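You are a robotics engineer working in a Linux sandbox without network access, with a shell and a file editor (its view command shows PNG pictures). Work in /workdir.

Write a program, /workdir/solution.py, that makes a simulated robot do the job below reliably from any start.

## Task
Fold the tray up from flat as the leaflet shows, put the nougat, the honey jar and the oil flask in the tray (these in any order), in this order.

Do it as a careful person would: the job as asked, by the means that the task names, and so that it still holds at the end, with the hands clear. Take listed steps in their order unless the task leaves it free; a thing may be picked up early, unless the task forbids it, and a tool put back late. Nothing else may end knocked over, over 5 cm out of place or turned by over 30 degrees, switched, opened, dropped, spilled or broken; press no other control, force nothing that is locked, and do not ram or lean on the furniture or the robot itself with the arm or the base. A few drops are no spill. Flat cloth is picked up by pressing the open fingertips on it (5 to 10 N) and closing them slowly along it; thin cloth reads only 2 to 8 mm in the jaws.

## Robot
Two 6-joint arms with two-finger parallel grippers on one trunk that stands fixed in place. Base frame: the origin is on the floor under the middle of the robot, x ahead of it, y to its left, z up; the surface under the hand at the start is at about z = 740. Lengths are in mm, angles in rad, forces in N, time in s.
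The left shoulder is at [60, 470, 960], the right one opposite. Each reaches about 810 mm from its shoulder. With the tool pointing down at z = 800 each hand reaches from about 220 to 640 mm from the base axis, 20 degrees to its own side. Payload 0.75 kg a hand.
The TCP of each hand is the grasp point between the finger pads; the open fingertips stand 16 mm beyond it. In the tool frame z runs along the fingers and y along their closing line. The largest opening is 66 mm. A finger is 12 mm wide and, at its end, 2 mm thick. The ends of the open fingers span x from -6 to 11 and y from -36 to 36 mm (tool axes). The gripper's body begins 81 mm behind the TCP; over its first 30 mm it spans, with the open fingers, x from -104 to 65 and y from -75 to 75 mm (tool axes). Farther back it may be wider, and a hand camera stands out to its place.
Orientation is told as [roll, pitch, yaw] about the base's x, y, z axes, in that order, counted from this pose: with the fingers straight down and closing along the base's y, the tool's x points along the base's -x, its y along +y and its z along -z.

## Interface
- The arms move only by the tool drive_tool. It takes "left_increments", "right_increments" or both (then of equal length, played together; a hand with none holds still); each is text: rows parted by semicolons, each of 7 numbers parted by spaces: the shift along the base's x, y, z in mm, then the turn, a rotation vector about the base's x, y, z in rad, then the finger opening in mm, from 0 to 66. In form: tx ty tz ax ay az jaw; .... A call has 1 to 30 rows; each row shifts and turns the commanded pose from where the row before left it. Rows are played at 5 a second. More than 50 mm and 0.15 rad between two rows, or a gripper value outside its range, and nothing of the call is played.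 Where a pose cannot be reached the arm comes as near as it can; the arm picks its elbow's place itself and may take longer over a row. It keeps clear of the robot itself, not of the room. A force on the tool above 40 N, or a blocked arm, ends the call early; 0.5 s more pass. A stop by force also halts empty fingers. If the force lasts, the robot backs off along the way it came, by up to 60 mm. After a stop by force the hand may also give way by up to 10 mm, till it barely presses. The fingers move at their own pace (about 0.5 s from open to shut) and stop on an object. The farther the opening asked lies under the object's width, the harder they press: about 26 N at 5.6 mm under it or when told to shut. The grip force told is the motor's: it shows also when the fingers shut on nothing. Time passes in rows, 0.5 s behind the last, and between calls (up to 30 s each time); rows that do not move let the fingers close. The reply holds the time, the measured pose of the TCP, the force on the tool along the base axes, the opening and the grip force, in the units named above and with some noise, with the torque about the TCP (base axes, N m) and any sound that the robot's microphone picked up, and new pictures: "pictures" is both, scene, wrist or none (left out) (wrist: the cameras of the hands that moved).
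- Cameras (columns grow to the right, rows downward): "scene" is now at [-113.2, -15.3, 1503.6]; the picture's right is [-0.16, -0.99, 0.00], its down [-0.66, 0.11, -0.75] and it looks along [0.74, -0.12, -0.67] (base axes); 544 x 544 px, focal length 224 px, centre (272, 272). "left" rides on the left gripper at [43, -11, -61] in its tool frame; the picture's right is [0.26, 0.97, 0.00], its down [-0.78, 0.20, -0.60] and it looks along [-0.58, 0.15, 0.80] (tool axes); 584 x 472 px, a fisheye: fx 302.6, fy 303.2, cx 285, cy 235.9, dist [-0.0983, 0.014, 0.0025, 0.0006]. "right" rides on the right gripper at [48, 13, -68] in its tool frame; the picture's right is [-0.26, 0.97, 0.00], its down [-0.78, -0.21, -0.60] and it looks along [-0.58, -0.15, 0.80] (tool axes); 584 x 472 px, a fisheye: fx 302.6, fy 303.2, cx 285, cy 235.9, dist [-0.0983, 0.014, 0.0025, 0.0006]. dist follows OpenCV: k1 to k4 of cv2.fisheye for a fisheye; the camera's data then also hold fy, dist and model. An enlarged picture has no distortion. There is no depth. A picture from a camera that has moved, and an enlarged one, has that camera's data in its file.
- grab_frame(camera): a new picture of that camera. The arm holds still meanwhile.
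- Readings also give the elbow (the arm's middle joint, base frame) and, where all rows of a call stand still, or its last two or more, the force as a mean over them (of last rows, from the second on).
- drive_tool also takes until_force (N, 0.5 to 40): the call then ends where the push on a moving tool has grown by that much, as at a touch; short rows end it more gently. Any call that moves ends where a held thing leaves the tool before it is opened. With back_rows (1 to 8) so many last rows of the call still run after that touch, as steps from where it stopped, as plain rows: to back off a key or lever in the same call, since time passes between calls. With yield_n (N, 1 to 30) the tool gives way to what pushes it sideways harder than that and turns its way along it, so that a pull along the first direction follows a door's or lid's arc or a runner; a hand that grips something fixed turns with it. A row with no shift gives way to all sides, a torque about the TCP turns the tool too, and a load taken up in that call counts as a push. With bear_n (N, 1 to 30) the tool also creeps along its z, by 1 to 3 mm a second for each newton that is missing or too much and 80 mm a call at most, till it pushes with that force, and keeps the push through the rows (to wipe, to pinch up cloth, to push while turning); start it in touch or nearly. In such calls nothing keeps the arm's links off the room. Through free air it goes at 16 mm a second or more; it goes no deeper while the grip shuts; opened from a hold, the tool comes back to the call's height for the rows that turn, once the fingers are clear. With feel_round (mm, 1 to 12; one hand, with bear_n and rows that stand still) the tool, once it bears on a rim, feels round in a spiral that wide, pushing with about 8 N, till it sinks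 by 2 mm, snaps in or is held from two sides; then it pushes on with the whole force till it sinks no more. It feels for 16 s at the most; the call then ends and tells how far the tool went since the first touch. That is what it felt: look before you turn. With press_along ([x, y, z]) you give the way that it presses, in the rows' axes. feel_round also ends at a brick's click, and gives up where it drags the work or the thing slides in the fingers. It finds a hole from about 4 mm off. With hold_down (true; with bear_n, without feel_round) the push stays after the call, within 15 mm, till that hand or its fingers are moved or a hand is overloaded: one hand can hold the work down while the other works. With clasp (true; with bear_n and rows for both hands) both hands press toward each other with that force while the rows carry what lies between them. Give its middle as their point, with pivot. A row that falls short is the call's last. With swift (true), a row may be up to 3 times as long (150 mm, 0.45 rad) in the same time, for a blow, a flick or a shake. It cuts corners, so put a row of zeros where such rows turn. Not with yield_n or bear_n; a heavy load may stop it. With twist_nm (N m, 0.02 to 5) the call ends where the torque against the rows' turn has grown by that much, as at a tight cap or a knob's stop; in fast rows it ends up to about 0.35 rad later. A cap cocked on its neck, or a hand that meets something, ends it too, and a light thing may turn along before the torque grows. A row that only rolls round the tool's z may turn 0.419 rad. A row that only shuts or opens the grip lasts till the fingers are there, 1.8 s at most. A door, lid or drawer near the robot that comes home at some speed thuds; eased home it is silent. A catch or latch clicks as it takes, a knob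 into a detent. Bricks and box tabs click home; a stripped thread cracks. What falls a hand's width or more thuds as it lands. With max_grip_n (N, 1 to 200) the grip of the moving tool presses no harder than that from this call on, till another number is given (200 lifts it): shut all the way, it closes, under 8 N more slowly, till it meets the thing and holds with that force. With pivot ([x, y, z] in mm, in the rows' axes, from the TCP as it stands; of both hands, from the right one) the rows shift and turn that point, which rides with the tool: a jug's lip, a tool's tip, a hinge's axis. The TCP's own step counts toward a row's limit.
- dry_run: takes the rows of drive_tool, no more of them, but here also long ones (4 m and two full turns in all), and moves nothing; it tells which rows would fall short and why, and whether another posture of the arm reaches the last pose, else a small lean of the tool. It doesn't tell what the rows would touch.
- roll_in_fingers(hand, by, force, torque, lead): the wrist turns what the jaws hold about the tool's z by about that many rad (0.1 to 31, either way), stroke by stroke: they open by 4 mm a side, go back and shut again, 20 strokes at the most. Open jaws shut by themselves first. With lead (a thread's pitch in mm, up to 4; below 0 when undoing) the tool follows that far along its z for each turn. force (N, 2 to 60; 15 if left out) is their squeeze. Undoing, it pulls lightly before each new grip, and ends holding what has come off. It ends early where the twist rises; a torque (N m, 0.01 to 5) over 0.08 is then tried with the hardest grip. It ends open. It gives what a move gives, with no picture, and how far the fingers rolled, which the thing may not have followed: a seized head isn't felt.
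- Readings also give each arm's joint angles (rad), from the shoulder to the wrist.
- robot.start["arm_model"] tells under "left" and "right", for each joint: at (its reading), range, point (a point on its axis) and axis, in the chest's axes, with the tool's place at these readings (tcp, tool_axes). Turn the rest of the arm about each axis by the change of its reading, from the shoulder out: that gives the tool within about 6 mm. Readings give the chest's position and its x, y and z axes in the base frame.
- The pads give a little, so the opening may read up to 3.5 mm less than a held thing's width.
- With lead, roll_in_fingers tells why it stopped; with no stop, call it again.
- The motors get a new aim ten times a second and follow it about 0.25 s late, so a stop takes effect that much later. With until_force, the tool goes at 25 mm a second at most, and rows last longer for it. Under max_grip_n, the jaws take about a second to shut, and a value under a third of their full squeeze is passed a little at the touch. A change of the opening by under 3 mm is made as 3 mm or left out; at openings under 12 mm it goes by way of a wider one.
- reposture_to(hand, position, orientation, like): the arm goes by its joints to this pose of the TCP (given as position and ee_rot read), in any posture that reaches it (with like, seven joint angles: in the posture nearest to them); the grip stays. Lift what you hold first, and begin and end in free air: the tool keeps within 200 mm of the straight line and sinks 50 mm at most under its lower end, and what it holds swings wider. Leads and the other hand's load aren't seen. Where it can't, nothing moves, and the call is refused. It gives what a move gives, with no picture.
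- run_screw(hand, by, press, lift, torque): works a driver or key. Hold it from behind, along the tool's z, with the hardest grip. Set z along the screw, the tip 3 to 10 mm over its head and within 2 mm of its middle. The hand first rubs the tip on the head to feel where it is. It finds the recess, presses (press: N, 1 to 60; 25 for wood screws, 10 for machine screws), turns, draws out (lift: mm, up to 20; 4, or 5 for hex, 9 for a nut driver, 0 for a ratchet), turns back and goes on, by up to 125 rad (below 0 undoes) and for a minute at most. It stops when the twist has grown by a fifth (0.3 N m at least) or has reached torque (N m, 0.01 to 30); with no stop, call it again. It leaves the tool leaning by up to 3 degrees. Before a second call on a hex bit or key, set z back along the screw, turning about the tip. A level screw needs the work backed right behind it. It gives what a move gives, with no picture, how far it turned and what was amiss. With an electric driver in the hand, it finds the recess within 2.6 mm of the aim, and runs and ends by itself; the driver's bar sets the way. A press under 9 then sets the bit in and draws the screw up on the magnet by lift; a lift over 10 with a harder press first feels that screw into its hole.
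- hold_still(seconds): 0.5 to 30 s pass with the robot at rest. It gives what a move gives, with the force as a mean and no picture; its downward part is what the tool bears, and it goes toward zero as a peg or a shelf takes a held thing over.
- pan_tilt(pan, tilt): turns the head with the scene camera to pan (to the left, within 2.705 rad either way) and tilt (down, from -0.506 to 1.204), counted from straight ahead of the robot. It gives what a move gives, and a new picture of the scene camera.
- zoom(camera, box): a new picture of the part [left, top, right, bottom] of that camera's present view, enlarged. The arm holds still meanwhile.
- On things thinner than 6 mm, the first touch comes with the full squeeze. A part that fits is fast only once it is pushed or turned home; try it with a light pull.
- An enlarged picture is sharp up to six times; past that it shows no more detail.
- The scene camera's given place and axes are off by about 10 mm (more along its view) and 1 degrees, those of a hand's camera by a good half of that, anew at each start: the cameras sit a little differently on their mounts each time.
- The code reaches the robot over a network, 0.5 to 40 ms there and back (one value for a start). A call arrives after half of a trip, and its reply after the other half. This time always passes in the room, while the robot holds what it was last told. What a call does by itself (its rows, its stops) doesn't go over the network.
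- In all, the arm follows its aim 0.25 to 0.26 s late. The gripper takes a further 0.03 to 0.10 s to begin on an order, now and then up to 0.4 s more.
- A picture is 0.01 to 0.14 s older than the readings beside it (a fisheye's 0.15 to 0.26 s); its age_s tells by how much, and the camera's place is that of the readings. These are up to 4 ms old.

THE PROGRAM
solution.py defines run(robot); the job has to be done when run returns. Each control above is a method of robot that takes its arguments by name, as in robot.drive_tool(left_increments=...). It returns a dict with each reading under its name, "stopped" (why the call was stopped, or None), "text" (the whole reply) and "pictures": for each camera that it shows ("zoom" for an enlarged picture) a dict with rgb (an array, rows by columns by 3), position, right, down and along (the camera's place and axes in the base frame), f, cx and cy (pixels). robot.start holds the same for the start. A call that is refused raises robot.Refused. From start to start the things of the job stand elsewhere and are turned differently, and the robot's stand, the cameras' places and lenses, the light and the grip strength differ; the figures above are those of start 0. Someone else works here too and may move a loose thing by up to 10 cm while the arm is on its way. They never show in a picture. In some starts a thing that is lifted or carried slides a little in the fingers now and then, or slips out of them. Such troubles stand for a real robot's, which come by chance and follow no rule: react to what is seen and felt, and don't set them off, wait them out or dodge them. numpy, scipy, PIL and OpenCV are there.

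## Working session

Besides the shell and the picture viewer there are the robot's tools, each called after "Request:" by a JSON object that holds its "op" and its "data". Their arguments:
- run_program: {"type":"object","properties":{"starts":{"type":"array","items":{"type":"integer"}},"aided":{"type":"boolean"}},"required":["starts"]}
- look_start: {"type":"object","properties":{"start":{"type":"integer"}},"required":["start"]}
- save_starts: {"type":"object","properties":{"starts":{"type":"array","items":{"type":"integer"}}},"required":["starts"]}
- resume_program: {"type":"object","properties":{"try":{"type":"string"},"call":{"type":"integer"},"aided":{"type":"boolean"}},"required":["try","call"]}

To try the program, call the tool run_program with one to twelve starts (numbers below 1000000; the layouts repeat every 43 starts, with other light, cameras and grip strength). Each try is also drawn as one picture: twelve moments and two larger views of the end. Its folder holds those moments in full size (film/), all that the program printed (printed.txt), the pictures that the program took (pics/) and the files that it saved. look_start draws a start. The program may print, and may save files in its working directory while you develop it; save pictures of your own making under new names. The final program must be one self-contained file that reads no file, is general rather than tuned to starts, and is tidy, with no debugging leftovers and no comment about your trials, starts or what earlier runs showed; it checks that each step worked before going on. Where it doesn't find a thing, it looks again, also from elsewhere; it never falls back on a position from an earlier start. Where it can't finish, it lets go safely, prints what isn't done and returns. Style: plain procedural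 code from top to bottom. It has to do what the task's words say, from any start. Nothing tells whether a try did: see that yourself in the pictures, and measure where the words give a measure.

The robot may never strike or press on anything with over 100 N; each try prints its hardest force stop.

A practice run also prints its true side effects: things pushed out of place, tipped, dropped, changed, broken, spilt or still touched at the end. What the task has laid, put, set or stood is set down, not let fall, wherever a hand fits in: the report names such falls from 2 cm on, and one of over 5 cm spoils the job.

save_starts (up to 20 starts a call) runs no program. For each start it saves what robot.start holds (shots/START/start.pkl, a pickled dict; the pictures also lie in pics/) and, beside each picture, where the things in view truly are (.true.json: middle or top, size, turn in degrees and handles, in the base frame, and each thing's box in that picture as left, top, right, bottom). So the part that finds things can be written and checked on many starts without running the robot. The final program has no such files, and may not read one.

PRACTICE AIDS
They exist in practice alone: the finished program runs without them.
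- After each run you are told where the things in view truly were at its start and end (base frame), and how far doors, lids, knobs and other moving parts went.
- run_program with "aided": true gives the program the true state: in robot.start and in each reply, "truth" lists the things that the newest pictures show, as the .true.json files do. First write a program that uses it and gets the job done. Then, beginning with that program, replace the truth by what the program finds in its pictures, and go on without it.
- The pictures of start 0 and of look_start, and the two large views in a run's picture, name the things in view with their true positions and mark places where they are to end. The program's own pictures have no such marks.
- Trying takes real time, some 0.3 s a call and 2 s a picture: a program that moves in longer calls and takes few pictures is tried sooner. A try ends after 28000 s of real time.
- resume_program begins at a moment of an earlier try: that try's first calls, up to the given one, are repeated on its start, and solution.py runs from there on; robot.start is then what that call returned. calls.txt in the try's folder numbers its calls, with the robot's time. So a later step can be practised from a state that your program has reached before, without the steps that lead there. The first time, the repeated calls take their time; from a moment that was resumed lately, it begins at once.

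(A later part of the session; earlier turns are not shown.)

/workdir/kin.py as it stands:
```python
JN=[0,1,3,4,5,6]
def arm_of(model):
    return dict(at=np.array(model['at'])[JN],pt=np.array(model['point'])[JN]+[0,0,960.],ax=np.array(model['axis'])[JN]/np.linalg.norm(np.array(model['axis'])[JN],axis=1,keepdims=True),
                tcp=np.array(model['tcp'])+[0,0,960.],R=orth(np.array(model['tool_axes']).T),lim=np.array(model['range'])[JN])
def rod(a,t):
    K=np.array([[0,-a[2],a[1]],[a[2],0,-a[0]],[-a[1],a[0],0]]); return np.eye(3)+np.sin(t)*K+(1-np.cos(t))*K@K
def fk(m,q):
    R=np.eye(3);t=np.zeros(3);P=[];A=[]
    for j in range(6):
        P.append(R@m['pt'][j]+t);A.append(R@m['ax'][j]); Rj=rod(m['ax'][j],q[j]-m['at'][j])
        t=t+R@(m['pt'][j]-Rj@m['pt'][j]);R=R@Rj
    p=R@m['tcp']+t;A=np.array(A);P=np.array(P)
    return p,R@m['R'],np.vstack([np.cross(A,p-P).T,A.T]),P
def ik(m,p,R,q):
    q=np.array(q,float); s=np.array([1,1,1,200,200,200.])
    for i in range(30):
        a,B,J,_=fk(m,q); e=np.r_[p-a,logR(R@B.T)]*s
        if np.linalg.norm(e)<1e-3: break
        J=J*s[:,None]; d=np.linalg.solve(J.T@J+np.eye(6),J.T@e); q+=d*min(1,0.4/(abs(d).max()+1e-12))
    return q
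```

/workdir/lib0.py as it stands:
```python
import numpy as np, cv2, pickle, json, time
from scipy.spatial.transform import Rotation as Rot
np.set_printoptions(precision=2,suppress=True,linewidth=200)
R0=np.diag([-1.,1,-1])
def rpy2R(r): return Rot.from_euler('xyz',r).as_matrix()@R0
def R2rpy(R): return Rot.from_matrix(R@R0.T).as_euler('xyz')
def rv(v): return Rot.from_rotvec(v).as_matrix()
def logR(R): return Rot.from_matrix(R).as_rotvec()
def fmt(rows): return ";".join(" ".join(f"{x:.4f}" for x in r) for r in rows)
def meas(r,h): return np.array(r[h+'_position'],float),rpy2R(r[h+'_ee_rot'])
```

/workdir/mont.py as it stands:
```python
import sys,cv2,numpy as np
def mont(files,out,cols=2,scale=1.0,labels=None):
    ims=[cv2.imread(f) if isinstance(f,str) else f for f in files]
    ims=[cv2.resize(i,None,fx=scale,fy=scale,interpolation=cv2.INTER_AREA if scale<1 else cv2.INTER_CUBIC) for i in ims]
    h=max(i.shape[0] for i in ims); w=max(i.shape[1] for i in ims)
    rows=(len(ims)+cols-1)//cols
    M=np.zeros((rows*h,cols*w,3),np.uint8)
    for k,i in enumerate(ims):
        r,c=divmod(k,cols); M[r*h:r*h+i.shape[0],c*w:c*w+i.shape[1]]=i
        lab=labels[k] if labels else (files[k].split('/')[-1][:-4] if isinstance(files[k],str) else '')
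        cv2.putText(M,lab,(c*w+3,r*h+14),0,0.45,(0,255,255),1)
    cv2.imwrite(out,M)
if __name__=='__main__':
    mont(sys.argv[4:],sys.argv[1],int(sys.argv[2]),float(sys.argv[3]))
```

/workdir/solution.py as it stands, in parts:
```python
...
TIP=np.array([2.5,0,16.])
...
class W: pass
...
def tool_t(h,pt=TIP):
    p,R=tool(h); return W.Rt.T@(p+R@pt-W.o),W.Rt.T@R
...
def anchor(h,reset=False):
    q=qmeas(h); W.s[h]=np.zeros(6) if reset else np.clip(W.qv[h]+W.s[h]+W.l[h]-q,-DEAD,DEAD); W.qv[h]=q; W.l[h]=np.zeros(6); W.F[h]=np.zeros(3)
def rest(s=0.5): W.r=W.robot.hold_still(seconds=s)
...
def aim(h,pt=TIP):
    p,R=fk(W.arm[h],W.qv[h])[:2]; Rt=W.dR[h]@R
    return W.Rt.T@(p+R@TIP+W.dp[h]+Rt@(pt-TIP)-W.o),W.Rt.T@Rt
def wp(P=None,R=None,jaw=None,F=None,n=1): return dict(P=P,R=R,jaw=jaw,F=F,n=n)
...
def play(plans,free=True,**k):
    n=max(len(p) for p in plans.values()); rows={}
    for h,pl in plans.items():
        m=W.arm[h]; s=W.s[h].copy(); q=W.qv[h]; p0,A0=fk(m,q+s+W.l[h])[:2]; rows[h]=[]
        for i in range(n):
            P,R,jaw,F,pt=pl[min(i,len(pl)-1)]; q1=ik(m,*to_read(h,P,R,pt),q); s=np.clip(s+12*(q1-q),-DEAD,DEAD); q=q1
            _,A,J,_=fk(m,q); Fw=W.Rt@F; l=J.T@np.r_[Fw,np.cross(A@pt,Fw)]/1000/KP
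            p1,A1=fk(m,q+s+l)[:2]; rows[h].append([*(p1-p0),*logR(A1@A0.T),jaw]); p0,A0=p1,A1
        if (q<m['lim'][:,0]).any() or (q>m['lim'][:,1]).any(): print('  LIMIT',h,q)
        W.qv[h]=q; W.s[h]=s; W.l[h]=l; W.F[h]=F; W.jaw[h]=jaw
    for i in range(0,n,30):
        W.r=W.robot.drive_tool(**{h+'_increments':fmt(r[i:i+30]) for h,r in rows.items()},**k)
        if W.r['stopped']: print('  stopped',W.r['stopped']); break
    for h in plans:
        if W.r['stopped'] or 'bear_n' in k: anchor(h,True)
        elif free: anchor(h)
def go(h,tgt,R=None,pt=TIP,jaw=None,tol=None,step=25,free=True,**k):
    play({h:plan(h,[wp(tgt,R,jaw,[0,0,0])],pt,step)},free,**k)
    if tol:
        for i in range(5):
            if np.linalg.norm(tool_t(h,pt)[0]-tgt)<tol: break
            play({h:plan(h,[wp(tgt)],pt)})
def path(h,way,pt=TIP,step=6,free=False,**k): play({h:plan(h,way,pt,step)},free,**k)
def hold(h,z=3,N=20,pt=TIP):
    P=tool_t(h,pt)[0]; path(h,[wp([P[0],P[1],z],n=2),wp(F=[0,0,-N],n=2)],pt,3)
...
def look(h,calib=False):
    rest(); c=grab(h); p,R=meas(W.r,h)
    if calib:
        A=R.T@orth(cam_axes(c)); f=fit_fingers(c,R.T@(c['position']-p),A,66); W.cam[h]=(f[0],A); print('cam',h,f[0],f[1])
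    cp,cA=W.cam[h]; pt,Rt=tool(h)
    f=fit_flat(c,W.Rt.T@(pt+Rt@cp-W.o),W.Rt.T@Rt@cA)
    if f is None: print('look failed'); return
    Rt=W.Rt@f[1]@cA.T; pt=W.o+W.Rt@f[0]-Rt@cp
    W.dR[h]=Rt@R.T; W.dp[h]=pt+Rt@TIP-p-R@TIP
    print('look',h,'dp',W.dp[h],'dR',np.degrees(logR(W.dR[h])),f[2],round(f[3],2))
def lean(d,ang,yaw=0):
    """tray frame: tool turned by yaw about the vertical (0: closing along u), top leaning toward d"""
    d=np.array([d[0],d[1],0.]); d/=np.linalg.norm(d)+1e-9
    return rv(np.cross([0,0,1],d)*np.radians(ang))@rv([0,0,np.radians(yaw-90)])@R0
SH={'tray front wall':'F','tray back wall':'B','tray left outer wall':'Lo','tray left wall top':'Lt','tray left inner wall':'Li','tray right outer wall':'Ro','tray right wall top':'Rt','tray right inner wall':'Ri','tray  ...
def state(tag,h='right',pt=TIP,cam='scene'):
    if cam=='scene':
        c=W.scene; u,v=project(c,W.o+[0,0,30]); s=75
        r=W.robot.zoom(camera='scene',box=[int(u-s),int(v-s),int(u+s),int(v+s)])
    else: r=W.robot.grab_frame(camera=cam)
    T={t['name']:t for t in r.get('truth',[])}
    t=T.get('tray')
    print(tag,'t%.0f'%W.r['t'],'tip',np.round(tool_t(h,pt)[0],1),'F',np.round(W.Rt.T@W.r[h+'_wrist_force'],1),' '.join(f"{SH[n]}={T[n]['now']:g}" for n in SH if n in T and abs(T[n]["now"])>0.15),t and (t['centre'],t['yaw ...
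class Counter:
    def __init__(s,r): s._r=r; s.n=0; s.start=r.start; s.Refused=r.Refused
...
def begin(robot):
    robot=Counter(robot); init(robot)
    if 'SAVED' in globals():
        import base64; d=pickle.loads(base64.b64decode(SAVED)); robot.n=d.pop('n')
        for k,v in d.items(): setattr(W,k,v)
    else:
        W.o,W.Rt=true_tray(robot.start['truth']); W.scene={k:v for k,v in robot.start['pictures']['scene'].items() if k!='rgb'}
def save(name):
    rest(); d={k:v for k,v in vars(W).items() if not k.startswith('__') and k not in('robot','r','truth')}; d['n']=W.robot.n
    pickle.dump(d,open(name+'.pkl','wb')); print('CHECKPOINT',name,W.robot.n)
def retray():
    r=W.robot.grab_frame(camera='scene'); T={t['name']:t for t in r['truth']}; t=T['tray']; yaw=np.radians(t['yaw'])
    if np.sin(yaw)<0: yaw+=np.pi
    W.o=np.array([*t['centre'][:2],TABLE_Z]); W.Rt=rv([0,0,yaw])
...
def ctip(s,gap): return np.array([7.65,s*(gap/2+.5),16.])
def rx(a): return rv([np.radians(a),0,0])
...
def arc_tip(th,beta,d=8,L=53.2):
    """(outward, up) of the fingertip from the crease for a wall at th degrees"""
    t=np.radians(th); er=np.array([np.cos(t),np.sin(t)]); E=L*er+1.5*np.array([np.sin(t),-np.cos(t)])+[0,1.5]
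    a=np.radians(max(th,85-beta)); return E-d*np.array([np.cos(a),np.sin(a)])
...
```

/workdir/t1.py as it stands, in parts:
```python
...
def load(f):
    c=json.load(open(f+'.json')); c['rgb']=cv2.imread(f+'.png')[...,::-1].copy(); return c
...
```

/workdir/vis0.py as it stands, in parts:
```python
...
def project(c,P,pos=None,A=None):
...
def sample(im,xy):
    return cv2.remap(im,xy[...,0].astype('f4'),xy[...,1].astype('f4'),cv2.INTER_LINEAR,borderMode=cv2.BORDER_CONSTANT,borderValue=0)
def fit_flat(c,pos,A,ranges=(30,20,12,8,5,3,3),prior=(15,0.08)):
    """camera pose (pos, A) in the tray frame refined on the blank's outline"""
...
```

View /workdir/tmp/m.png

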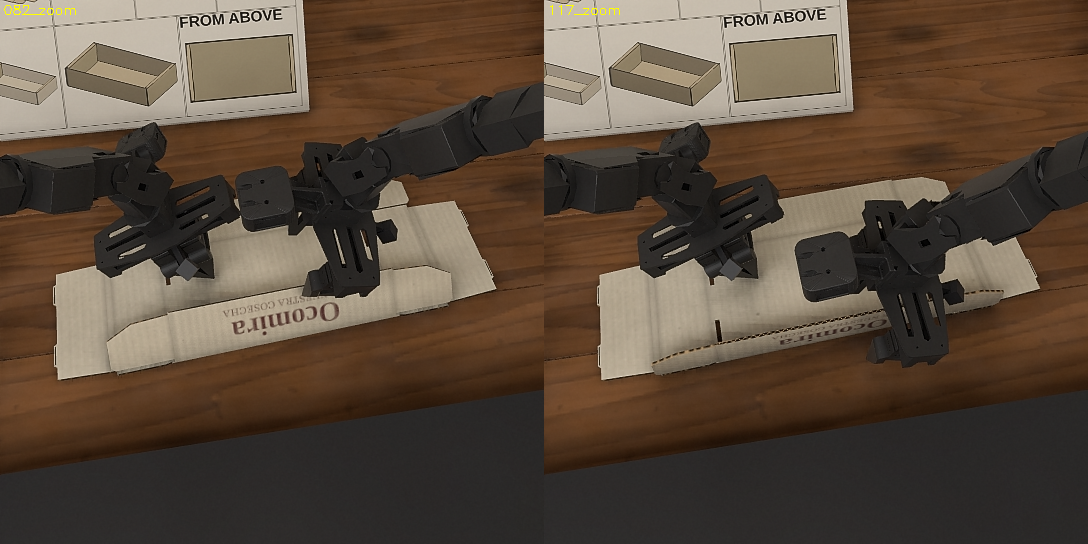

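```bash
cd /workdir && cat > card.py <<'E'
WALL={1:0,-1:1}; EAR={(1,1):2,(1,-1):3,(-1,1):4,(-1,-1):5}; END={1:6,-1:9}
def build_panels():
    """outline in the flat, parent, hinge point, hinge axis; the base comes last"""
    out=[]
    for s in(1,-1): out.append(([(-114.9,66.5*s),(114.9,66.5*s),(114.9,119.7*s),(-114.9,119.7*s)],12,(0,66.5*s,1.5),(s,0,0)))
    for e,s in EAR: out.append(([(u*e,v*s) for u,v in((114.9,69.3),(173,69.3),(176.5,73),(176.5,101),(152,114.5),(114.9,117.5))],WALL[s],(114.9*e,0,1.5),(0,-e,0)))
    for e in(1,-1):
        for k,(a,b,wa,wb) in enumerate(((118.2,171.4,68,68),(171.4,178.1,64,64),(178.1,229,63.8,61))):
            out.append(([(a*e,-wa),(b*e,-wb),(b*e,wb),(a*e,wa)],END[e]+k-1 if k else 12,(a*e,0,1.5),(0,-e,0)))
    out.append(([(-118.2,-66.5),(118.2,-66.5),(118.2,66.5),(-118.2,66.5)],None,None,None))
    return out
PANELS=build_panels()
def panel_frames(ang):
    R=np.tile(np.eye(3),(13,1,1)); t=np.zeros((13,3))
    for i,(_,parent,at,axis) in enumerate(PANELS[:12]):
        turn=rod(np.array(axis,float),np.radians(ang[i])); at=np.array(at,float)
        R[i]=R[parent]@turn; t[i]=t[parent]+R[parent]@(at-turn@at)
    return R,t
def rim_samples(step=5):
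    idx=[];P=[];N=[]
    for i,(poly,*_) in enumerate(PANELS):
        poly=np.array(poly,float); mid=poly.mean(0)
        for a,b in zip(poly,np.roll(poly,-1,0)):
            L=np.linalg.norm(b-a); n=np.array([a[1]-b[1],b[0]-a[0]])/L; n*=np.sign(n@(a-mid)); k=max(1,int(L/step))
            for s in (np.arange(k)+.5)/k:
                p=a+(b-a)*s
                if abs(p[0])>228.9 and 20<abs(p[1])<50: continue
                idx.append(i);P.append([*p,0]);N.append([*n,0])
    return np.array(idx),np.array(P),np.array(N)
RIM=rim_samples()
def card_mask(c,pos,A,ang,k=2):
    R,t=panel_frames(ang); h,w=c['rgb'].shape[:2]; m=np.zeros((h*k,w*k),np.uint8)
    for i,(poly,*_) in enumerate(PANELS):
        poly=np.array(poly,float); s=np.linspace(0,1,10,endpoint=False)[None,:,None]
        p=(poly[:,None]*(1-s)+np.roll(poly,-1,0)[:,None]*s).reshape(-1,2)
        z=CARD if (pos-t[i])@R[i][:,2]>1.5 else 0
        q=project(c,np.c_[p,np.full(len(p),z)]@R[i].T+t[i],pos,A)
        cv2.fillPoly(m,[np.round(((np.clip(q,-3000,3000)+.5)*k-.5)*8).astype('i4')],1,shift=3)
    return m
def silhouette(c,pos,A,ang):
    """rim samples that the camera should see against the table: panel, flat point, pixel, pixel normal"""
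    R,t=panel_frames(ang); i,P,N=RIM
    up=((pos-t)*R[:,:,2]).sum(1)>1.5; P=P+np.outer(up[i],[0,0,CARD])
    put=lambda X:np.einsum('nij,nj->ni',R[i],X)+t[i]
    p=project(c,put(P),pos,A); tn=project(c,put(P+np.cross(N,[0,0,1.])),pos,A)-p
    n=np.stack([-tn[:,1],tn[:,0]],1); n/=np.linalg.norm(n,axis=1,keepdims=True)+1e-9
    n*=np.sign(((project(c,put(P+N),pos,A)-p)*n).sum(1))[:,None]
    m=card_mask(c,pos,A,ang); h,w=c['rgb'].shape[:2]
    at=lambda d:cv2.remap(m,*((((p+n*d)+.5)*2-.5).astype('f4').T[:,None]),cv2.INTER_NEAREST)[0]
    ok=(at(2)==0)&(at(5)==0)&(at(9)==0)&(at(-2)==1)&(at(-4)==1)&(p>4).all(1)&(p[:,0]<w-4)&(p[:,1]<h-4)&((put(P)-pos)@A[:,2]>5)
    return i[ok],P[ok],p[ok],n[ok]
def find_edges(im,p,n,rg):
    s=np.arange(-rg-4,rg+4.1,0.5); col=sample(im,p[:,None]+n[:,None]*s[None,:,None])
    b=col[...,2]; g0=b[:,6:-10]-b[:,10:-6]; ins=col[:,:-16]; out=col[:,16:]
    ok=(out[...,0]>1.45*out[...,2])&(out[...,0]>25)&(ins[...,2]>0.6*ins[...,0])&(ins[...,2]>1.6*out[...,2])
    g=np.where(ok,g0,0); k=g.argmax(1); i=np.arange(len(k)); good=(g[i,k]>12)&(k>0)&(k<g.shape[1]-1)
    kk=np.clip(k,1,g.shape[1]-2); den=g0[i,kk-1]-2*g0[i,kk]+g0[i,kk+1]
    return s[8:-8][k]+np.clip(0.5*(g0[i,kk-1]-g0[i,kk+1])/np.minimum(den,-1e-3),-1,1)*0.5,good
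def fit_card(c,pos,A,ang,sd_ang=None,ranges=(30,20,12,8,5,3,3),prior=(15,0.08)):
    im=cv2.GaussianBlur(c['rgb'].astype('f4'),(0,0),0.8)
    sd=np.r_[[prior[0]]*3,[prior[1]]*3,np.zeros(12) if sd_ang is None else sd_ang]; free=np.nonzero(sd)[0]; x=np.zeros(18)
    eps=np.r_[[.1]*3,[1e-3]*3,[.1]*12]
    for rg in ranges:
        i,P,p,n=silhouette(c,pos+x[:3],rv(x[3:6])@A,ang+x[6:])
        if len(p)<20: return None
        d,good=find_edges(im,p,n,rg)
        if good.sum()<20: return None
        tgt=(p+n*d[:,None])[good]; n=n[good]; P=P[good]; i=i[good]
        def f(x):
            R,t=panel_frames(ang+x[6:])
            return ((project(c,np.einsum('nij,nj->ni',R[i],P)+t[i],pos+x[:3],rv(x[3:6])@A)-tgt)*n).sum(1)
        for it in range(3):
            r=f(x); J=np.stack([(f(x+np.eye(18)[j]*eps[j])-r)/eps[j] for j in free],1)
            sc=max(0.7,rg/4); w=1/(1+(r/sc)**2)/sc**2/4; H=J.T@(J*w[:,None])+np.diag(sd[free]**-2.)
            x[free]-=np.linalg.solve(H,J.T@(w*r)+x[free]/sd[free]**2)
    return pos+x[:3],rv(x[3:6])@A,int((abs(r)<1.5).sum()),float(np.median(abs(r))),ang+x[6:],np.sqrt(np.diag(np.linalg.inv(H)))
E
cat > mk.sh <<'E'
cat lib0.py vis0.py kin.py card.py har.py $(ls steps.py 2>/dev/null) exp.py > solution.py
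if [ -n "$1" ]; then echo "SAVED='$(base64 -w0 $(find runs/$1* -name $2.pkl | head -1))'" >> solution.py; fi
E
python3 - <<'E'
s=open('/workdir/har.py').read()
s=s.replace("""    f=fit_flat(c,W.Rt.T@(pt+Rt@cp-W.o),W.Rt.T@Rt@cA)
""","""    note(W.truth); f=fit_card(c,W.Rt.T@(pt+Rt@cp-W.o),W.Rt.T@Rt@cA,W.ang)
""")
s=s.replace("""    print('look',h,'dp',W.dp[h],'dR',np.degrees(logR(W.dR[h])),f[2],round(f[3],2))""","""    if f[2]<40 or f[3]>0.4 or VERBOSE: print('look',h,'dp',W.dp[h],'dR',np.degrees(logR(W.dR[h])),f[2],round(f[3],2))""")
s=s.replace("""    T={t['name']:t for t in r.get('truth',[])}
    t=T.get('tray')
    print(tag,'t%.0f'%W.r['t'],'tip',np.round(tool_t(h,pt)[0],1),'F',np.round(W.Rt.T@W.r[h+'_wrist_force'],1),' '.join(f"{SH[n]}={T[n]['now']:g}" for n in SH if n in T and abs(T[n]["now"])>0.15),t and (t['centre'],t['yaw'],t['tilt']))
""","""    T={t['name']:t for t in r.get('truth',[])}
    t=T.get('tray'); note(r.get('truth'))
    print(tag,'t%.0f'%W.r['t'],'tip',np.round(tool_t(h,pt)[0]).astype(int),'F',np.round(W.Rt.T@W.r[h+'_wrist_force']).astype(int),' '.join(f"{n}={a:.0f}" for n,a in zip(AN,W.ang) if abs(a)>1),t and ([int(x) for x in t['centre']],t['yaw'],t['tilt']))
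""")
s+='''
VERBOSE=False
AN=['N','F','LN','LF','RN','RF','Lo','Lt','Li','Ro','Rt','Ri']
def note(truth):
    if not hasattr(W,'ang'): W.ang=np.zeros(12)
    for t in truth or []:
        if 'now' not in t or not t['name'].startswith('tray'): continue
        p=W.Rt.T@(np.array(t['pivot'])-W.o); e=1 if p[0]>0 else -1; s=1 if p[1]>0 else -1; n=t['name']
        i=EAR[e,s] if 'ear' in n else END[e] if 'outer' in n else END[e]+1 if 'top' in n else END[e]+2 if 'inner' in n else WALL[s]
        W.ang[i]=t['now']
'''
s=s.replace("""        if W.r['stopped']: print('  stopped',W.r['stopped']); break
""","""        for line in W.r['text'].split('\\n'):
            if 'click' in line or 'sound' in line or 'thud' in line: print('  SOUND',line)
        if W.r['stopped']: print('  stopped',W.r['stopped'][:70]); break
""")
open('/workdir/har.py','w').write(s)
E
cat > steps.py <<'E'
L,Rr='left','right'; SIDE={L:1,Rr:-1}; HAND={1:L,-1:Rr}
def across(h,s=1,tilt=0,ang=22):
    """closing along v, leaning to its own end, and by tilt toward side s"""
    return rx(-s*tilt)@lean([SIDE[h],0],ang,-90*SIDE[h])
def fin(R,s,gap=66): return ctip(np.sign(R[1,1])*s,gap)
def unload(h,pt=TIP): path(h,[wp(F=[0,0,0],n=2)],pt); anchor(h)
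def rise(h,z=90,pt=TIP):
    unload(h,pt); P=aim(h,pt)[0]; go(h,[P[0],P[1],max(z,P[2])],pt=pt)
def relay(s):
    R={h:across(h,s,3) for h in SIDE}
    for h in SIDE:
        pin=fin(R[h],-s); u=75*SIDE[h]
        go(h,[u,58*s,90],R[h],pin,66); go(h,[u,58*s,50],R[h],pin); look(h)
        go(h,[u,58*s,12],R[h],pin,tol=1.5); look(h); go(h,[u,58*s,7],R[h],pin,tol=1.0)
    for h in SIDE: path(h,[wp([75*SIDE[h],58*s,3],n=2),wp(F=[0,0,-12],n=3)],fin(R[h],-s),step=3)
    path(L,[wp(jaw=44,n=4)],max_grip_n=10); pin=fin(R[L],-s,W.r['left_width'])
    path(L,[wp(R=rx(7*s)@R[L],n=3)],pin); state('liftA',L,pin)
    path(Rr,[wp(jaw=44,n=4)],max_grip_n=20); pin=fin(R[Rr],-s,W.r['right_width'])
    path(L,[wp(jaw=66,n=3)]); rise(L,60)
    path(Rr,[wp(R=rx(35*s)@R[Rr],n=10)],pin); state('liftB',Rr,pin); rest(2)
    path(Rr,[wp(R=rx(15*s)@R[Rr],n=5)],pin); path(Rr,[wp(jaw=66,F=[0,0,0],n=3)],pin); rise(Rr,50); state('free',Rr,pin)
def holder(h,P,N=25):
    go(h,[P[0],P[1],80],lean([SIDE[h],0],25,0),jaw=0); go(h,[P[0],P[1],8],tol=1.5); hold(h,3,N)
def raise_wall(s,top=128):
    retray(); holder(L,[55,-20*s])
    B=across(Rr,s,10); u=-30; pout=fin(B,s)
    go(Rr,[u,130*s,60],B,pout); go(Rr,[u,128*s,25],B,pout); look(Rr); go(Rr,[u,126*s,7],B,pout,tol=1.5)
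    P=lambda th,d=10:[u,s*(66.5+arc_tip(th,10,d)[0]),arc_tip(th,10,d)[1]]
    Ft=lambda th,f:[0,-s*f*np.sin(np.radians(th)),f*np.cos(np.radians(th))]
    path(Rr,[wp(P(t),F=Ft(t,5)) for t in np.linspace(18,top,12)],pout,step=12); rest(6); state('top',Rr,pout)
    path(Rr,[wp(P(t),F=[0,0,0]) for t in np.linspace(top,55,6)],pout,step=12,free=True); rise(Rr,90); state('back',Rr,pout)
E
cat > exp.py <<'E'
def run(robot):
    begin(robot)
    for h in SIDE:
        go(h,[120*SIDE[h],0,130],lean([SIDE[h],0],10,-60*SIDE[h])); look(h,True)
    for s in(1,-1):
        relay(s); raise_wall(s); rise(L); retray()
        save('wall%d'%s)
E
sh mk.sh
```

```text
(no output)
```

Request:
{"op": "run_program", "data": {"starts": [0], "aided": true}}

```text
start 0: the program ran to its end; ended at 158 s after 146 calls; force stops 1, the hardest at 40 N; side effects: none; picture: runs/025_start0/film.png
truly, at the start (base frame, mm): tray middle [376.0, -76.0, 741.0], turned 94.0 degrees; nougat middle [436.0, 253.0, 756.0], turned -86.0 degrees; tray inside top [372.0, -76.0, 743.0], turned 94.0 degrees; honey jar middle [325.0, 243.0, 772.0], turned 64.0 degrees; oil flask middle [496.0, -496.0, 803.0], turned -166.0 degrees; tray right inner wall middle [361.0, 128.0, 741.0], turned to 0.0 degrees (shut 90.0, open 0.0); tray right wall top middle [363.0, 98.0, 741.0], turned to 0.0 degrees (shut 90.0, open 0.0); tray right outer wall middle [365.0, 69.0, 741.0], turned to 0.0 degrees (shut 90.0, open 0.0); tray right back ear middle [274.0, 62.0, 741.0], turned to 0.0 degrees (shut 90.0, open 0.0); tray right front ear middle [457.0, 75.0, 741.0], turned to 0.0 degrees (shut 90.0, open 0.0); tray back wall middle [283.0, -83.0, 741.0], turned to 0.0 degrees (shut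 90.0, open 0.0); tray left back ear middle [294.0, -227.0, 741.0], turned to 0.0 degrees (shut 90.0, open 0.0); tray left outer wall middle [386.0, -221.0, 741.0], turned to 0.0 degrees (shut 90.0, open 0.0); tray front wall middle [468.0, -69.0, 741.0], turned to 0.0 degrees (shut 90.0, open 0.0); tray left wall top middle [388.0, -250.0, 741.0], turned to 0.0 degrees (shut 90.0, open 0.0); tray left inner wall middle [390.0, -280.0, 741.0], turned to 0.0 degrees (shut 90.0, open 0.0)
truly, at the end (base frame, mm): tray middle [376.0, -76.0, 741.0], turned 92.0 degrees; nougat middle [436.0, 253.0, 756.0], turned -86.0 degrees; tray inside top [372.0, -77.0, 743.0], turned 92.0 degrees; honey jar middle [325.0, 243.0, 772.0], turned 64.0 degrees; oil flask middle [496.0, -496.0, 803.0], turned -166.0 degrees; tray front wall middle [469.0, -73.0, 742.0], turned to 0.0 degrees (shut 90.0, open 0.0); tray right outer wall middle [370.0, 68.0, 742.0], turned to 0.1 degrees (shut 90.0, open 0.0); tray back wall middle [283.0, -80.0, 742.0], turned to 0.3 degrees (shut 90.0, open 0.0); tray right back ear middle [278.0, 64.0, 742.0], turned to -0.0 degrees (shut 90.0, open 0.0); tray right wall top middle [369.0, 98.0, 742.0], turned to -0.0 degrees (shut 90.0, open 0.0); tray left front ear middle [474.0, -217.0, 742.0], turned to 0.4 degrees (shut 90.0, open 0.0); tray left outer wall middle [382.0, -221.0, 742.0], turned to 0.1 degrees (shut 90.0, open 0.0); tray right front ear middle [462.0, 72.0, 742.0], turned to 0.1 degrees (shut 90.0, open 0.0); tray right inner wall middle [368.0, 128.0, 742.0], turned to -0.0 degrees (shut 90.0, open 0.0); tray left wall top middle [383.0, -251.0, 742.0], turned to -0.0 degrees (shut 90.0, open 0.0); tray left inner wall middle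 [384.0, -280.0, 742.0], turned to -0.0 degrees (shut 90.0, open 0.0)
truly, parts that move: tray right inner wall turns from 90 (shut) to 0 (open) degrees: 0 at the start, 0 to 0 on the way, -0 at the end; tray right wall top turns from 90 (shut) to 0 (open) degrees: 0 at the start, 0 to 0 on the way, -0 at the end; tray right outer wall turns from 90 (shut) to 0 (open) degrees: 0 at the start, 0 to 0.3 on the way, 0.1 at the end; tray right back ear turns from 90 (shut) to 0 (open) degrees: 0 at the start, 0 to 0 on the way, -0 at the end; tray right front ear turns from 90 (shut) to 0 (open) degrees: 0 at the start, 0 to 0.1 on the way, 0.1 at the end; tray back wall turns from 90 (shut) to 0 (open) degrees: 0 at the start, 0 to 0.4 on the way, 0.3 at the end; tray left back ear turns from 90 (shut) to 0 (open) degrees: 0 at the start, 0 to 0 on the way, 0 at the end; tray left outer wall turns from 90 (shut) to 0 (open) degrees: 0 at the start, 0 to 0.1 on the way, 0.1 at the end
cam left [ 57.78 -20.76 -77.92] 53
cam right [ 46.16  16.44 -65.93] 64
  stopped stopped in row 1 (left hand): the force on the tool passed its limit a
liftA t33 tip [77 61  1] F [7 3 3]  ([375, -76, 741], 94.0, 0)
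liftB t40 tip [-70  64   5] F [-2  5  2]  ([384, -77, 742], 93.0, 0)
free t48 tip [-62  55  52] F [-1  1 -4]  ([384, -77, 742], 93.0, 0)
top t71 tip [-33  33  32] F [-2  3  2]  ([384, -77, 741], 93.0, 0)
back t74 tip [-27  95  81] F [ 0  0 -4]  ([384, -77, 741], 93.0, 0)
CHECKPOINT wall1 71
liftA t112 tip [ 78 -70   2] F [-9 -9  7]  ([384, -75, 742], 93.0, 0)
liftB t119 tip [-79 -69   3] F [-1 -3  8]  ([381, -76, 742], 94.0, 0)
free t126 tip [-75 -70  38] F [ 0  1 -3]  ([376, -76, 741], 92.0, 0)
top t150 tip [-27 -27  29] F [ 4 -5 -2]  ([376, -76, 741], 92.0, 0)
back t154 tip [-31 -96  76] F [ 0  0 -4]  ([376, -76, 741], 92.0, 0)
CHECKPOINT wall-1 146
```

```bash
cd /workdir && sed -n '24,44p;92,112p' runs/025_start0/calls.txt | cut -c1-330
```

```text
24 23.8 s drive_tool
25 24.6 s drive_tool
26 25.6 s hold_still
27 25.6 s grab_frame
28 26.4 s drive_tool
29 27.1 s drive_tool
30 27.8 s drive_tool
31 29.4 s drive_tool
32 30.9 s drive_tool
33 31.6 s drive_tool
34 32.8 s drive_tool
35 32.8 s zoom
36 34.2 s drive_tool
37 35.9 s drive_tool
38 36.8 s drive_tool
39 38.0 s drive_tool
40 40.5 s drive_tool
41 40.5 s zoom
42 43.0 s hold_still
43 44.6 s drive_tool
44 45.7 s drive_tool
92 98.3 s hold_still
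93 98.4 s grab_frame
94 99.3 s drive_tool
95 100.1 s drive_tool
96 100.8 s drive_tool
97 101.5 s drive_tool
98 102.2 s drive_tool
99 103.0 s drive_tool
100 104.0 s hold_still
101 104.0 s grab_frame
102 104.8 s drive_tool
103 105.6 s drive_tool
104 106.3 s drive_tool
105 107.8 s drive_tool
106 109.4 s drive_tool
107 110.7 s drive_tool
108 111.8 s drive_tool
109 111.8 s zoom
110 113.4 s drive_tool
111 114.5 s drive_tool
112 115.4 s drive_tool
```

```bash
cd /workdir && python3 - <<'E'
s=open('/workdir/har.py').read()
s=s.replace("""    for h in plans:
        if W.r['stopped'] or 'bear_n' in k""","""    for h in plans:
        P,R,jaw,F,pt=plans[h][-1]; log(h,pt,P,R,jaw,F,n)
        if W.r['stopped'] or 'bear_n' in k""")
s+='''
def log(h,pt,P,R,jaw,F,n):
    import inspect
    p,Rm=tool_t(h,pt); f=lambda a,d=1:' '.join(f'{x:.{d}f}' for x in a)
    fr=[x for x in inspect.stack() if x.function not in('log','play','path','go','hold','unload','rise')][0]
    open('log.txt','a').write(f"{W.robot.n} {fr.function}:{fr.lineno} {h[0]} n{n} aim {f(P,0)} err {f(p-P)} rot {f(np.degrees(logR(Rm@R.T)))} F {f(F,0)} | {f(W.Rt.T@W.r[h+'_wrist_force'],0)} jaw {jaw:.0f} {W.r[h+'_width']} {W.r[h+'_gripper_force']:.0f} {'STOP' if W.r['stopped'] else ''}\\n")
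'''
open('/workdir/har.py','w').write(s)
E
sh mk.sh
```

```text
(no output)
```

Request:
{"op": "run_program", "data": {"starts": [0], "aided": true}}

```text
start 0: the program ran to its end; ended at 163 s after 151 calls; force stops 1, the hardest at 40 N; side effects: none; picture: runs/026_start0/film.png
truly, at the start (base frame, mm): tray middle [376.0, -76.0, 741.0], turned 94.0 degrees; nougat middle [436.0, 253.0, 756.0], turned -86.0 degrees; tray inside top [372.0, -76.0, 743.0], turned 94.0 degrees; honey jar middle [325.0, 243.0, 772.0], turned 64.0 degrees; oil flask middle [496.0, -496.0, 803.0], turned -166.0 degrees; tray right inner wall middle [361.0, 128.0, 741.0], turned to 0.0 degrees (shut 90.0, open 0.0); tray right wall top middle [363.0, 98.0, 741.0], turned to 0.0 degrees (shut 90.0, open 0.0); tray right outer wall middle [365.0, 69.0, 741.0], turned to 0.0 degrees (shut 90.0, open 0.0); tray right back ear middle [274.0, 62.0, 741.0], turned to 0.0 degrees (shut 90.0, open 0.0); tray right front ear middle [457.0, 75.0, 741.0], turned to 0.0 degrees (shut 90.0, open 0.0); tray back wall middle [283.0, -83.0, 741.0], turned to 0.0 degrees (shut 90.0, open 0.0); tray left back ear middle [294.0, -227.0, 741.0], turned to 0.0 degrees (shut 90.0, open 0.0); tray left outer wall middle [386.0, -221.0, 741.0], turned to 0.0 degrees (shut 90.0, open 0.0); tray front wall middle [468.0, -69.0, 741.0], turned to 0.0 degrees (shut 90.0, open 0.0); tray left wall top middle [388.0, -250.0, 741.0], turned to 0.0 degrees (shut 90.0, open 0.0); tray left inner wall middle [390.0, -280.0, 741.0], turned to 0.0 degrees (shut 90.0, open 0.0)
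truly, at the end (base frame, mm): tray middle [370.0, -76.0, 741.0], turned 93.0 degrees; nougat middle [436.0, 253.0, 756.0], turned -86.0 degrees; tray inside top [366.0, -76.0, 743.0], turned 93.0 degrees; honey jar middle [325.0, 243.0, 772.0], turned 64.0 degrees; oil flask middle [496.0, -496.0, 803.0], turned -166.0 degrees; tray front wall middle [464.0, -71.0, 742.0], turned to 0.0 degrees (shut 90.0, open 0.0); tray right outer wall middle [363.0, 69.0, 742.0], turned to 0.3 degrees (shut 90.0, open 0.0); tray back wall middle [277.0, -81.0, 742.0], turned to 1.0 degrees (shut 90.0, open 0.0); tray right back ear middle [272.0, 64.0, 742.0], turned to 0.0 degrees (shut 90.0, open 0.0); tray right wall top middle [362.0, 99.0, 742.0], turned to -0.0 degrees (shut 90.0, open 0.0); tray left front ear middle [469.0, -216.0, 742.0], turned to 0.4 degrees (shut 90.0, open 0.0); tray left outer wall middle [378.0, -221.0, 742.0], turned to 0.4 degrees (shut 90.0, open 0.0); tray right front ear middle [455.0, 73.0, 742.0], turned to 0.1 degrees (shut 90.0, open 0.0); tray right inner wall middle [360.0, 128.0, 742.0], turned to -0.0 degrees (shut 90.0, open 0.0); tray left wall top middle [379.0, -251.0, 742.0], turned to -0.0 degrees (shut 90.0, open 0.0); tray left inner wall middle [380.0, -280.0, 742.0], turned to -0.0 degrees (shut 90.0, open 0.0)
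truly, parts that move: tray right inner wall turns from 90 (shut) to 0 (open) degrees: 0 at the start, 0 to 0 on the way, -0 at the end; tray right wall top turns from 90 (shut) to 0 (open) degrees: 0 at the start, 0 to 0 on the way, -0 at the end; tray right outer wall turns from 90 (shut) to 0 (open) degrees: 0 at the start, 0 to 0.7 on the way, 0.3 at the end; tray right back ear turns from 90 (shut) to 0 (open) degrees: 0 at the start, 0 to 0 on the way, 0 at the end; tray right front ear turns from 90 (shut) to 0 (open) degrees: 0 at the start, 0 to 0.1 on the way, 0.1 at the end; tray back wall turns from 90 (shut) to 0 (open) degrees: 0 at the start, 0 to 6.7 on the way, 1 at the end; tray left back ear turns from 90 (shut) to 0 (open) degrees: 0 at the start, 0 to 0 on the way, -0 at the end; tray left outer wall turns from 90 (shut) to 0 (open) degrees: 0 at the start, 0 to 0.5 on the way, 0.4 at the end
cam left [ 57.68 -20.86 -77.94] 52
cam right [ 46.2   16.28 -65.97] 64
liftA t37 tip [76 71  2] F [ 5  3 11] N=7 ([374, -75, 741], 94.0, 0)
  stopped stopped in row 1 (left hand): the force on the tool passed its limit a
liftB t44 tip [-72  67   5] F [-3  4  2]  ([378, -75, 741], 94.0, 0)
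free t51 tip [-64  58  52] F [-1  0 -4]  ([378, -75, 741], 94.0, 0)
top t77 tip [-34  34  33] F [-2  3  1]  ([378, -75, 741], 94.0, 0)
back t81 tip [-29  95  83] F [ 0  1 -4]  ([378, -75, 741], 94.0, 0)
CHECKPOINT wall1 78
liftA t116 tip [ 78 -70   2] F [-8 -7  6]  ([377, -76, 742], 94.0, 0)
liftB t123 tip [-79 -68   3] F [-3  2 10]  ([375, -76, 742], 94.0, 0)
free t130 tip [-75 -71  36] F [ 1 -3 -3]  ([370, -76, 741], 93.0, 0)
top t156 tip [-26 -31  33] F [ 2 -4 -2]  ([370, -76, 741], 93.0, 0)
back t159 tip [-30 -97  77] F [ 0  0 -3]  ([370, -76, 741], 93.0, 0)
CHECKPOINT wall-1 151
```

```bash
cd /workdir && f=$(find runs/026* -name log.txt); grep relay $f | cut -d' ' -f1,3-
```

```text
7 l n7 aim 75 58 90 err 1.1 0.6 -3.4 rot 0.7 -0.2 -0.3 F 0 0 0 | -5 -2 -1 jaw 66 66.0 0 
8 l n2 aim 75 58 50 err 0.7 -1.6 0.9 rot -0.0 -0.0 -0.4 F 0 0 0 | -2 -0 2 jaw 66 66.0 0 
11 l n2 aim 75 58 12 err 0.7 0.9 -0.6 rot 0.2 0.2 -0.1 F 0 0 0 | 3 2 4 jaw 66 66.0 0 
14 l n1 aim 75 58 7 err -0.9 0.5 -0.4 rot -0.2 0.2 0.1 F 0 0 0 | 5 2 2 jaw 66 66.0 0 
15 l n1 aim 75 58 7 err -2.1 0.6 -0.2 rot -0.2 0.5 -0.1 F 0 0 0 | -6 -2 -3 jaw 66 66.0 0 
16 l n1 aim 75 58 7 err -1.7 -1.1 -0.4 rot -0.0 -0.1 0.0 F 0 0 0 | -4 -2 -3 jaw 66 66.0 0 
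17 l n1 aim 75 58 7 err 0.6 0.3 -2.4 rot 0.1 0.1 0.1 F 0 0 0 | -6 -3 -5 jaw 66 66.0 0 
18 l n1 aim 75 58 7 err 1.3 0.1 -1.9 rot -0.1 -0.2 -0.1 F 0 0 0 | 0 -1 -5 jaw 66 66.0 0 
19 l n1 aim 75 58 7 err 0.4 -0.3 -0.1 rot 0.1 -0.1 0.1 F 0 0 0 | 0 -0 -4 jaw 66 66.0 0 
20 r n7 aim -75 58 90 err 0.2 1.3 0.2 rot 0.5 -0.2 0.5 F 0 0 0 | 5 -4 -3 jaw 66 66.0 0 
21 r n2 aim -75 58 50 err -2.6 0.2 0.9 rot -0.2 -0.2 -0.2 F 0 0 0 | 0 -2 2 jaw 66 66.0 0 
24 r n2 aim -75 58 12 err -2.5 2.2 -2.4 rot 0.1 0.0 0.4 F 0 0 0 | -2 2 3 jaw 66 66.0 0 
25 r n1 aim -75 58 12 err -0.2 -2.0 -0.8 rot -0.1 0.1 -0.7 F 0 0 0 | -1 1 -2 jaw 66 66.0 0 
26 r n1 aim -75 58 12 err 0.4 -0.5 -0.8 rot 0.0 -0.2 -0.1 F 0 0 0 | 3 -3 -4 jaw 66 66.0 0 
29 r n1 aim -75 58 7 err 0.3 -0.3 0.9 rot 0.2 -0.0 0.2 F 0 0 0 | 0 -1 2 jaw 66 66.0 0 
30 r n1 aim -75 58 7 err -1.6 -1.1 -1.0 rot -0.1 0.2 -0.5 F 0 0 0 | -1 -1 2 jaw 66 66.0 0 
31 r n1 aim -75 58 7 err -1.4 -0.2 -1.0 rot 0.1 0.2 -0.2 F 0 0 0 | 0 1 -4 jaw 66 66.0 0 
32 r n1 aim -75 58 7 err 0.7 -1.4 0.4 rot -0.1 -0.1 0.2 F 0 0 0 | 0 1 -4 jaw 66 66.0 0 
33 r n1 aim -75 58 7 err 1.4 -1.2 0.7 rot -0.2 -0.2 -0.1 F 0 0 0 | 3 -4 -4 jaw 66 66.0 0 
34 r n1 aim -75 58 7 err 1.0 -0.4 0.6 rot 0.0 -0.1 0.2 F 0 0 0 | 3 -4 -3 jaw 66 66.0 0 
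35 l n5 aim 75 58 3 err 0.8 1.7 -0.8 rot 0.2 0.2 0.3 F 0 0 -12 | -1 -1 9 jaw 66 66.0 0 
36 r n5 aim -75 58 3 err -2.6 0.3 -0.8 rot 0.4 -0.2 -2.2 F 0 0 -12 | 3 -3 14 jaw 66 65.6 0 
37 l n4 aim 70 92 3 err 0.7 3.6 -0.9 rot -0.1 -0.0 -1.0 F 0 0 -12 | 2 1 11 jaw 44 50.8 7 
38 l n3 aim 75 66 3 err 0.8 5.3 -0.4 rot -0.4 -0.1 -1.1 F 0 0 -12 | 5 3 11 jaw 44 47.6 11 
40 r n4 aim -70 92 3 err -1.0 3.7 -0.8 rot 0.0 0.1 0.2 F 0 0 -12 | -3 3 20 jaw 44 49.2 15 
41 l n3 aim 70 91 6 err 0.7 6.5 0.1 rot 0.1 0.0 -0.6 F 0 0 -12 | 0 -1 0 jaw 66 66.0 0 STOP
42 l n2 aim 71 98 6 err 0.1 -0.1 -0.1 rot -0.1 0.1 -0.3 F 0 0 0 | -2 -2 -0 jaw 66 65.6 0 
43 l n3 aim 71 98 60 err 1.6 1.2 -5.0 rot 0.1 -0.5 -0.1 F 0 0 0 | 0 -0 -4 jaw 66 65.6 0 
44 r n10 aim -75 66 3 err 3.3 0.4 2.9 rot -0.9 -0.1 -1.0 F 0 0 -12 | -3 4 2 jaw 44 44.4 0 
47 r n5 aim -75 66 3 err 3.4 2.4 2.4 rot -0.2 -0.5 -0.4 F 0 0 -12 | 3 -4 -4 jaw 44 44.4 0 
48 r n3 aim -75 66 3 err 5.2 -0.0 7.5 rot -0.7 -1.0 -0.3 F 0 0 0 | -0 0 -3 jaw 66 66.0 0 
49 r n2 aim -70 91 10 err 5.6 -0.2 7.7 rot -0.8 -1.1 -0.4 F 0 0 0 | 0 0 -4 jaw 66 66.0 0 
50 r n2 aim -65 90 50 err 4.9 -7.5 8.8 rot -1.5 -1.1 -0.2 F 0 0 0 | -1 0 -4 jaw 66 66.0 0 
79 l n18 aim 75 -58 90 err -1.3 -1.7 9.5 rot 2.9 0.2 -1.1 F 0 0 0 | 10 10 -0 jaw 66 65.6 0 
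80 l n2 aim 75 -58 50 err 2.9 -1.9 -7.4 rot 0.4 -0.4 -0.0 F 0 0 0 | -1 -1 2 jaw 66 65.6 0 
83 l n2 aim 75 -58 12 err 2.9 3.6 -8.2 rot 0.6 -1.0 -0.2 F 0 0 0 | 11 9 7 jaw 66 65.2 0 
84 l n1 aim 75 -58 12 err 1.7 1.9 -7.9 rot 0.3 -0.6 -0.0 F 0 0 0 | 11 10 7 jaw 66 65.2 0 
85 l n1 aim 75 -58 12 err 0.9 0.6 -4.6 rot -0.0 -0.2 -0.2 F 0 0 0 | 6 5 -0 jaw 66 65.6 0 
86 l n1 aim 75 -58 12 err 1.2 0.5 -2.4 rot 0.1 -0.3 -0.1 F 0 0 0 | 5 4 -1 jaw 66 65.6 0 
87 l n1 aim 75 -58 12 err 1.0 0.4 -2.3 rot -0.1 -0.1 0.2 F 0 0 0 | 7 6 1 jaw 66 65.6 0 
88 l n1 aim 75 -58 12 err 1.0 0.7 -2.0 rot 0.3 -0.3 -0.1 F 0 0 0 | 10 8 2 jaw 66 65.6 0 
91 l n1 aim 75 -58 7 err -0.4 2.8 -3.1 rot 0.3 -0.8 -0.2 F 0 0 0 | -9 -7 -0 jaw 66 65.6 0 
92 l n1 aim 75 -58 7 err 2.4 -1.2 -2.5 rot -0.1 0.1 0.0 F 0 0 0 | 7 7 1 jaw 66 65.6 0 
93 l n1 aim 75 -58 7 err 1.4 -2.9 1.7 rot 0.2 0.0 0.2 F 0 0 0 | 7 7 1 jaw 66 65.6 0 
94 l n1 aim 75 -58 7 err -2.9 -0.4 1.8 rot -0.3 0.3 -0.1 F 0 0 0 | -6 -6 -3 jaw 66 65.6 0 
95 l n1 aim 75 -58 7 err -0.1 1.7 -3.0 rot 0.1 -0.2 -0.1 F 0 0 0 | -9 -7 -3 jaw 66 65.6 0 
96 l n1 aim 75 -58 7 err -1.2 -1.6 2.6 rot -0.1 0.1 0.2 F 0 0 0 | -8 -9 -4 jaw 66 65.6 0 
97 r n7 aim -75 -58 90 err -0.5 1.4 -2.2 rot 0.1 -0.5 -0.1 F 0 0 0 | -4 7 0 jaw 66 66.0 0 
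98 r n2 aim -75 -58 50 err 2.8 1.0 2.0 rot 0.2 -0.4 0.4 F 0 0 0 | -0 -2 3 jaw 66 66.0 0 
101 r n2 aim -75 -58 12 err 1.0 1.2 -0.3 rot 0.2 -0.2 0.0 F 0 0 0 | 1 -1 2 jaw 66 66.0 0 
102 r n1 aim -75 -58 12 err -0.4 1.0 -1.5 rot -0.2 0.1 0.5 F 0 0 0 | -2 6 1 jaw 66 66.0 0 
103 r n1 aim -75 -58 12 err 0.1 0.3 -0.5 rot 0.1 -0.0 -0.2 F 0 0 0 | -2 5 1 jaw 66 66.0 0 
106 r n1 aim -75 -58 7 err 0.9 -1.0 1.6 rot -0.1 -0.1 -0.1 F 0 0 0 | -2 4 2 jaw 66 66.0 0 
107 r n1 aim -75 -58 7 err 0.4 -0.4 -0.7 rot -0.2 -0.1 0.0 F 0 0 0 | 0 -3 0 jaw 66 66.0 0 
108 l n6 aim 75 -58 3 err 1.7 -0.8 0.2 rot -0.4 0.1 -0.6 F 0 0 -12 | 2 1 15 jaw 66 65.2 0 
109 r n5 aim -75 -58 3 err -0.4 -0.9 -0.4 rot -0.4 -0.3 0.1 F 0 0 -12 | 0 1 14 jaw 66 66.0 0 
110 l n4 aim 70 -92 3 err 3.1 -3.9 -0.1 rot -0.4 0.2 -0.2 F 0 0 -12 | -6 -6 10 jaw 44 47.6 5 
111 l n3 aim 75 -67 3 err 2.8 -2.4 -0.5 rot 0.2 0.0 0.5 F 0 0 -12 | -8 -7 6 jaw 44 43.6 0 
113 r n4 aim -70 -92 3 err -1.2 -2.1 0.3 rot 0.1 -0.3 -0.8 F 0 0 -12 | 2 -3 14 jaw 44 47.6 10 
114 l n3 aim 70 -91 6 err 6.1 -3.9 0.3 rot 0.2 -0.4 0.7 F 0 0 -12 | -2 -2 4 jaw 66 65.2 0 
115 l n2 aim 70 -91 6 err 5.6 -3.5 0.4 rot 0.1 -0.3 0.3 F 0 0 0 | -1 -1 -2 jaw 66 65.6 0 
116 l n3 aim 76 -95 60 err -5.5 3.8 -2.3 rot 0.0 0.1 -0.4 F 0 0 0 | -1 -1 -4 jaw 66 65.6 0 
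117 r n10 aim -75 -67 3 err -4.4 -0.9 0.7 rot 2.6 0.6 0.3 F 0 0 -12 | -3 2 10 jaw 44 43.6 0 
120 r n5 aim -75 -67 3 err -2.0 -1.3 0.1 rot 2.0 -0.2 -0.2 F 0 0 -12 | -3 5 14 jaw 44 44.0 0 
121 r n3 aim -75 -67 3 err -3.1 -6.6 2.2 rot 1.8 -0.4 -0.5 F 0 0 0 | -1 2 4 jaw 66 65.6 0 
122 r n2 aim -70 -91 10 err -3.3 -6.7 1.6 rot 1.9 -0.4 -0.3 F 0 0 0 | -2 2 3 jaw 66 65.6 0 
123 r n2 aim -74 -97 50 err 3.2 3.0 -8.7 rot 0.9 0.9 0.2 F 0 0 0 | 1 -3 -3 jaw 66 66.0 0 
```

```bash
cd /workdir && python3 - <<'E'
import json
for s in range(32):
    T={}
    for c in ['scene','left','right']:
        for t in json.load(open(f'shots/{s}/pics/000_{c}.true.json'))['things']: T[t['name']]=t
    f=lambda n:(tuple(int(x) for x in T[n]['centre'][:2]) if n in T else None)
    print(s,f('tray'),int(T['tray']['yaw']%180),'n',f('nougat'),'j',f('honey jar'),'f',f('oil flask'))
E
python3 mont.py tmp/m.png 4 0.7 shots/{1,2,3,4,5,6,7,8}/pics/000_scene.png
```

```text
0 (376, -76) 94 n (436, 253) j (325, 243) f (496, -496)
1 (428, -88) 115 n (311, 354) j (383, 219) f (512, -384)
2 (307, -103) 96 n (436, 121) j (333, 256) f (440, -324)
3 (253, -65) 77 n (493, 203) j (410, 292) f (276, -322)
4 (423, -60) 125 n (453, 253) j (347, 298) f (359, -361)
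5 (369, -102) 50 n (590, 223) j (394, 266) f (305, -344)
6 (332, -6) 68 n (577, 190) j (469, 453) f (419, -311)
7 (347, -92) 117 n (628, 173) j (304, 237) f (537, -399)
8 (268, -16) 106 n (506, 125) j (306, 212) f (503, -152)
9 (332, -95) 111 n (423, 242) j (495, 326) f (462, -404)
10 (460, 69) 99 n (339, 307) j (516, 294) f (502, -332)
11 (507, 13) 80 n (339, 291) j (396, 194) f (294, -365)
12 (520, 16) 97 n (441, 284) j (294, 242) f (551, -434)
13 (469, -39) 83 n (523, 367) j (366, 188) f (425, -335)
14 (375, 17) 108 n (591, 193) j (378, 412) f (362, -396)
15 (476, -5) 68 n (508, 285) j (413, 302) f (310, -298)
16 (358, 61) 125 n (484, 404) j (408, 332) f (557, -170)
17 (493, -35) 99 n (569, 284) j (395, 232) f (534, -334)
18 (353, -104) 111 n (536, 38) j (328, 241) f (558, -314)
19 (431, -11) 85 n (368, 302) j (270, 333) f (550, -354)
20 (450, 17) 93 n (642, 266) j (455, 302) f (338, -251)
21 (455, -6) 101 n (403, 299) j (279, 229) f (490, -342)
22 (384, -53) 99 n (358, 336) j (372, 229) f (603, -315)
23 (487, 22) 108 n (394, 479) j (507, 349) f (319, -185)
24 (366, 77) 76 n (520, 386) j (318, 337) f (495, -254)
25 (441, -68) 98 n (473, 284) j (374, 256) f (388, -321)
26 (456, 141) 101 n (409, 444) j (650, 389) f (667, -238)
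27 (379, -42) 98 n (563, 0) j (497, 196) f (276, -453)
28 (329, 79) 89 n (564, 247) j (412, 411) f (317, -404)
29 (480, -56) 118 n (380, 397) j (478, 311) f (266, -191)
30 (371, 28) 68 n (493, 310) j (204, 174) f (225, -358)
31 (482, 13) 80 n (388, 223) j (329, 318) f (542, -370)
```

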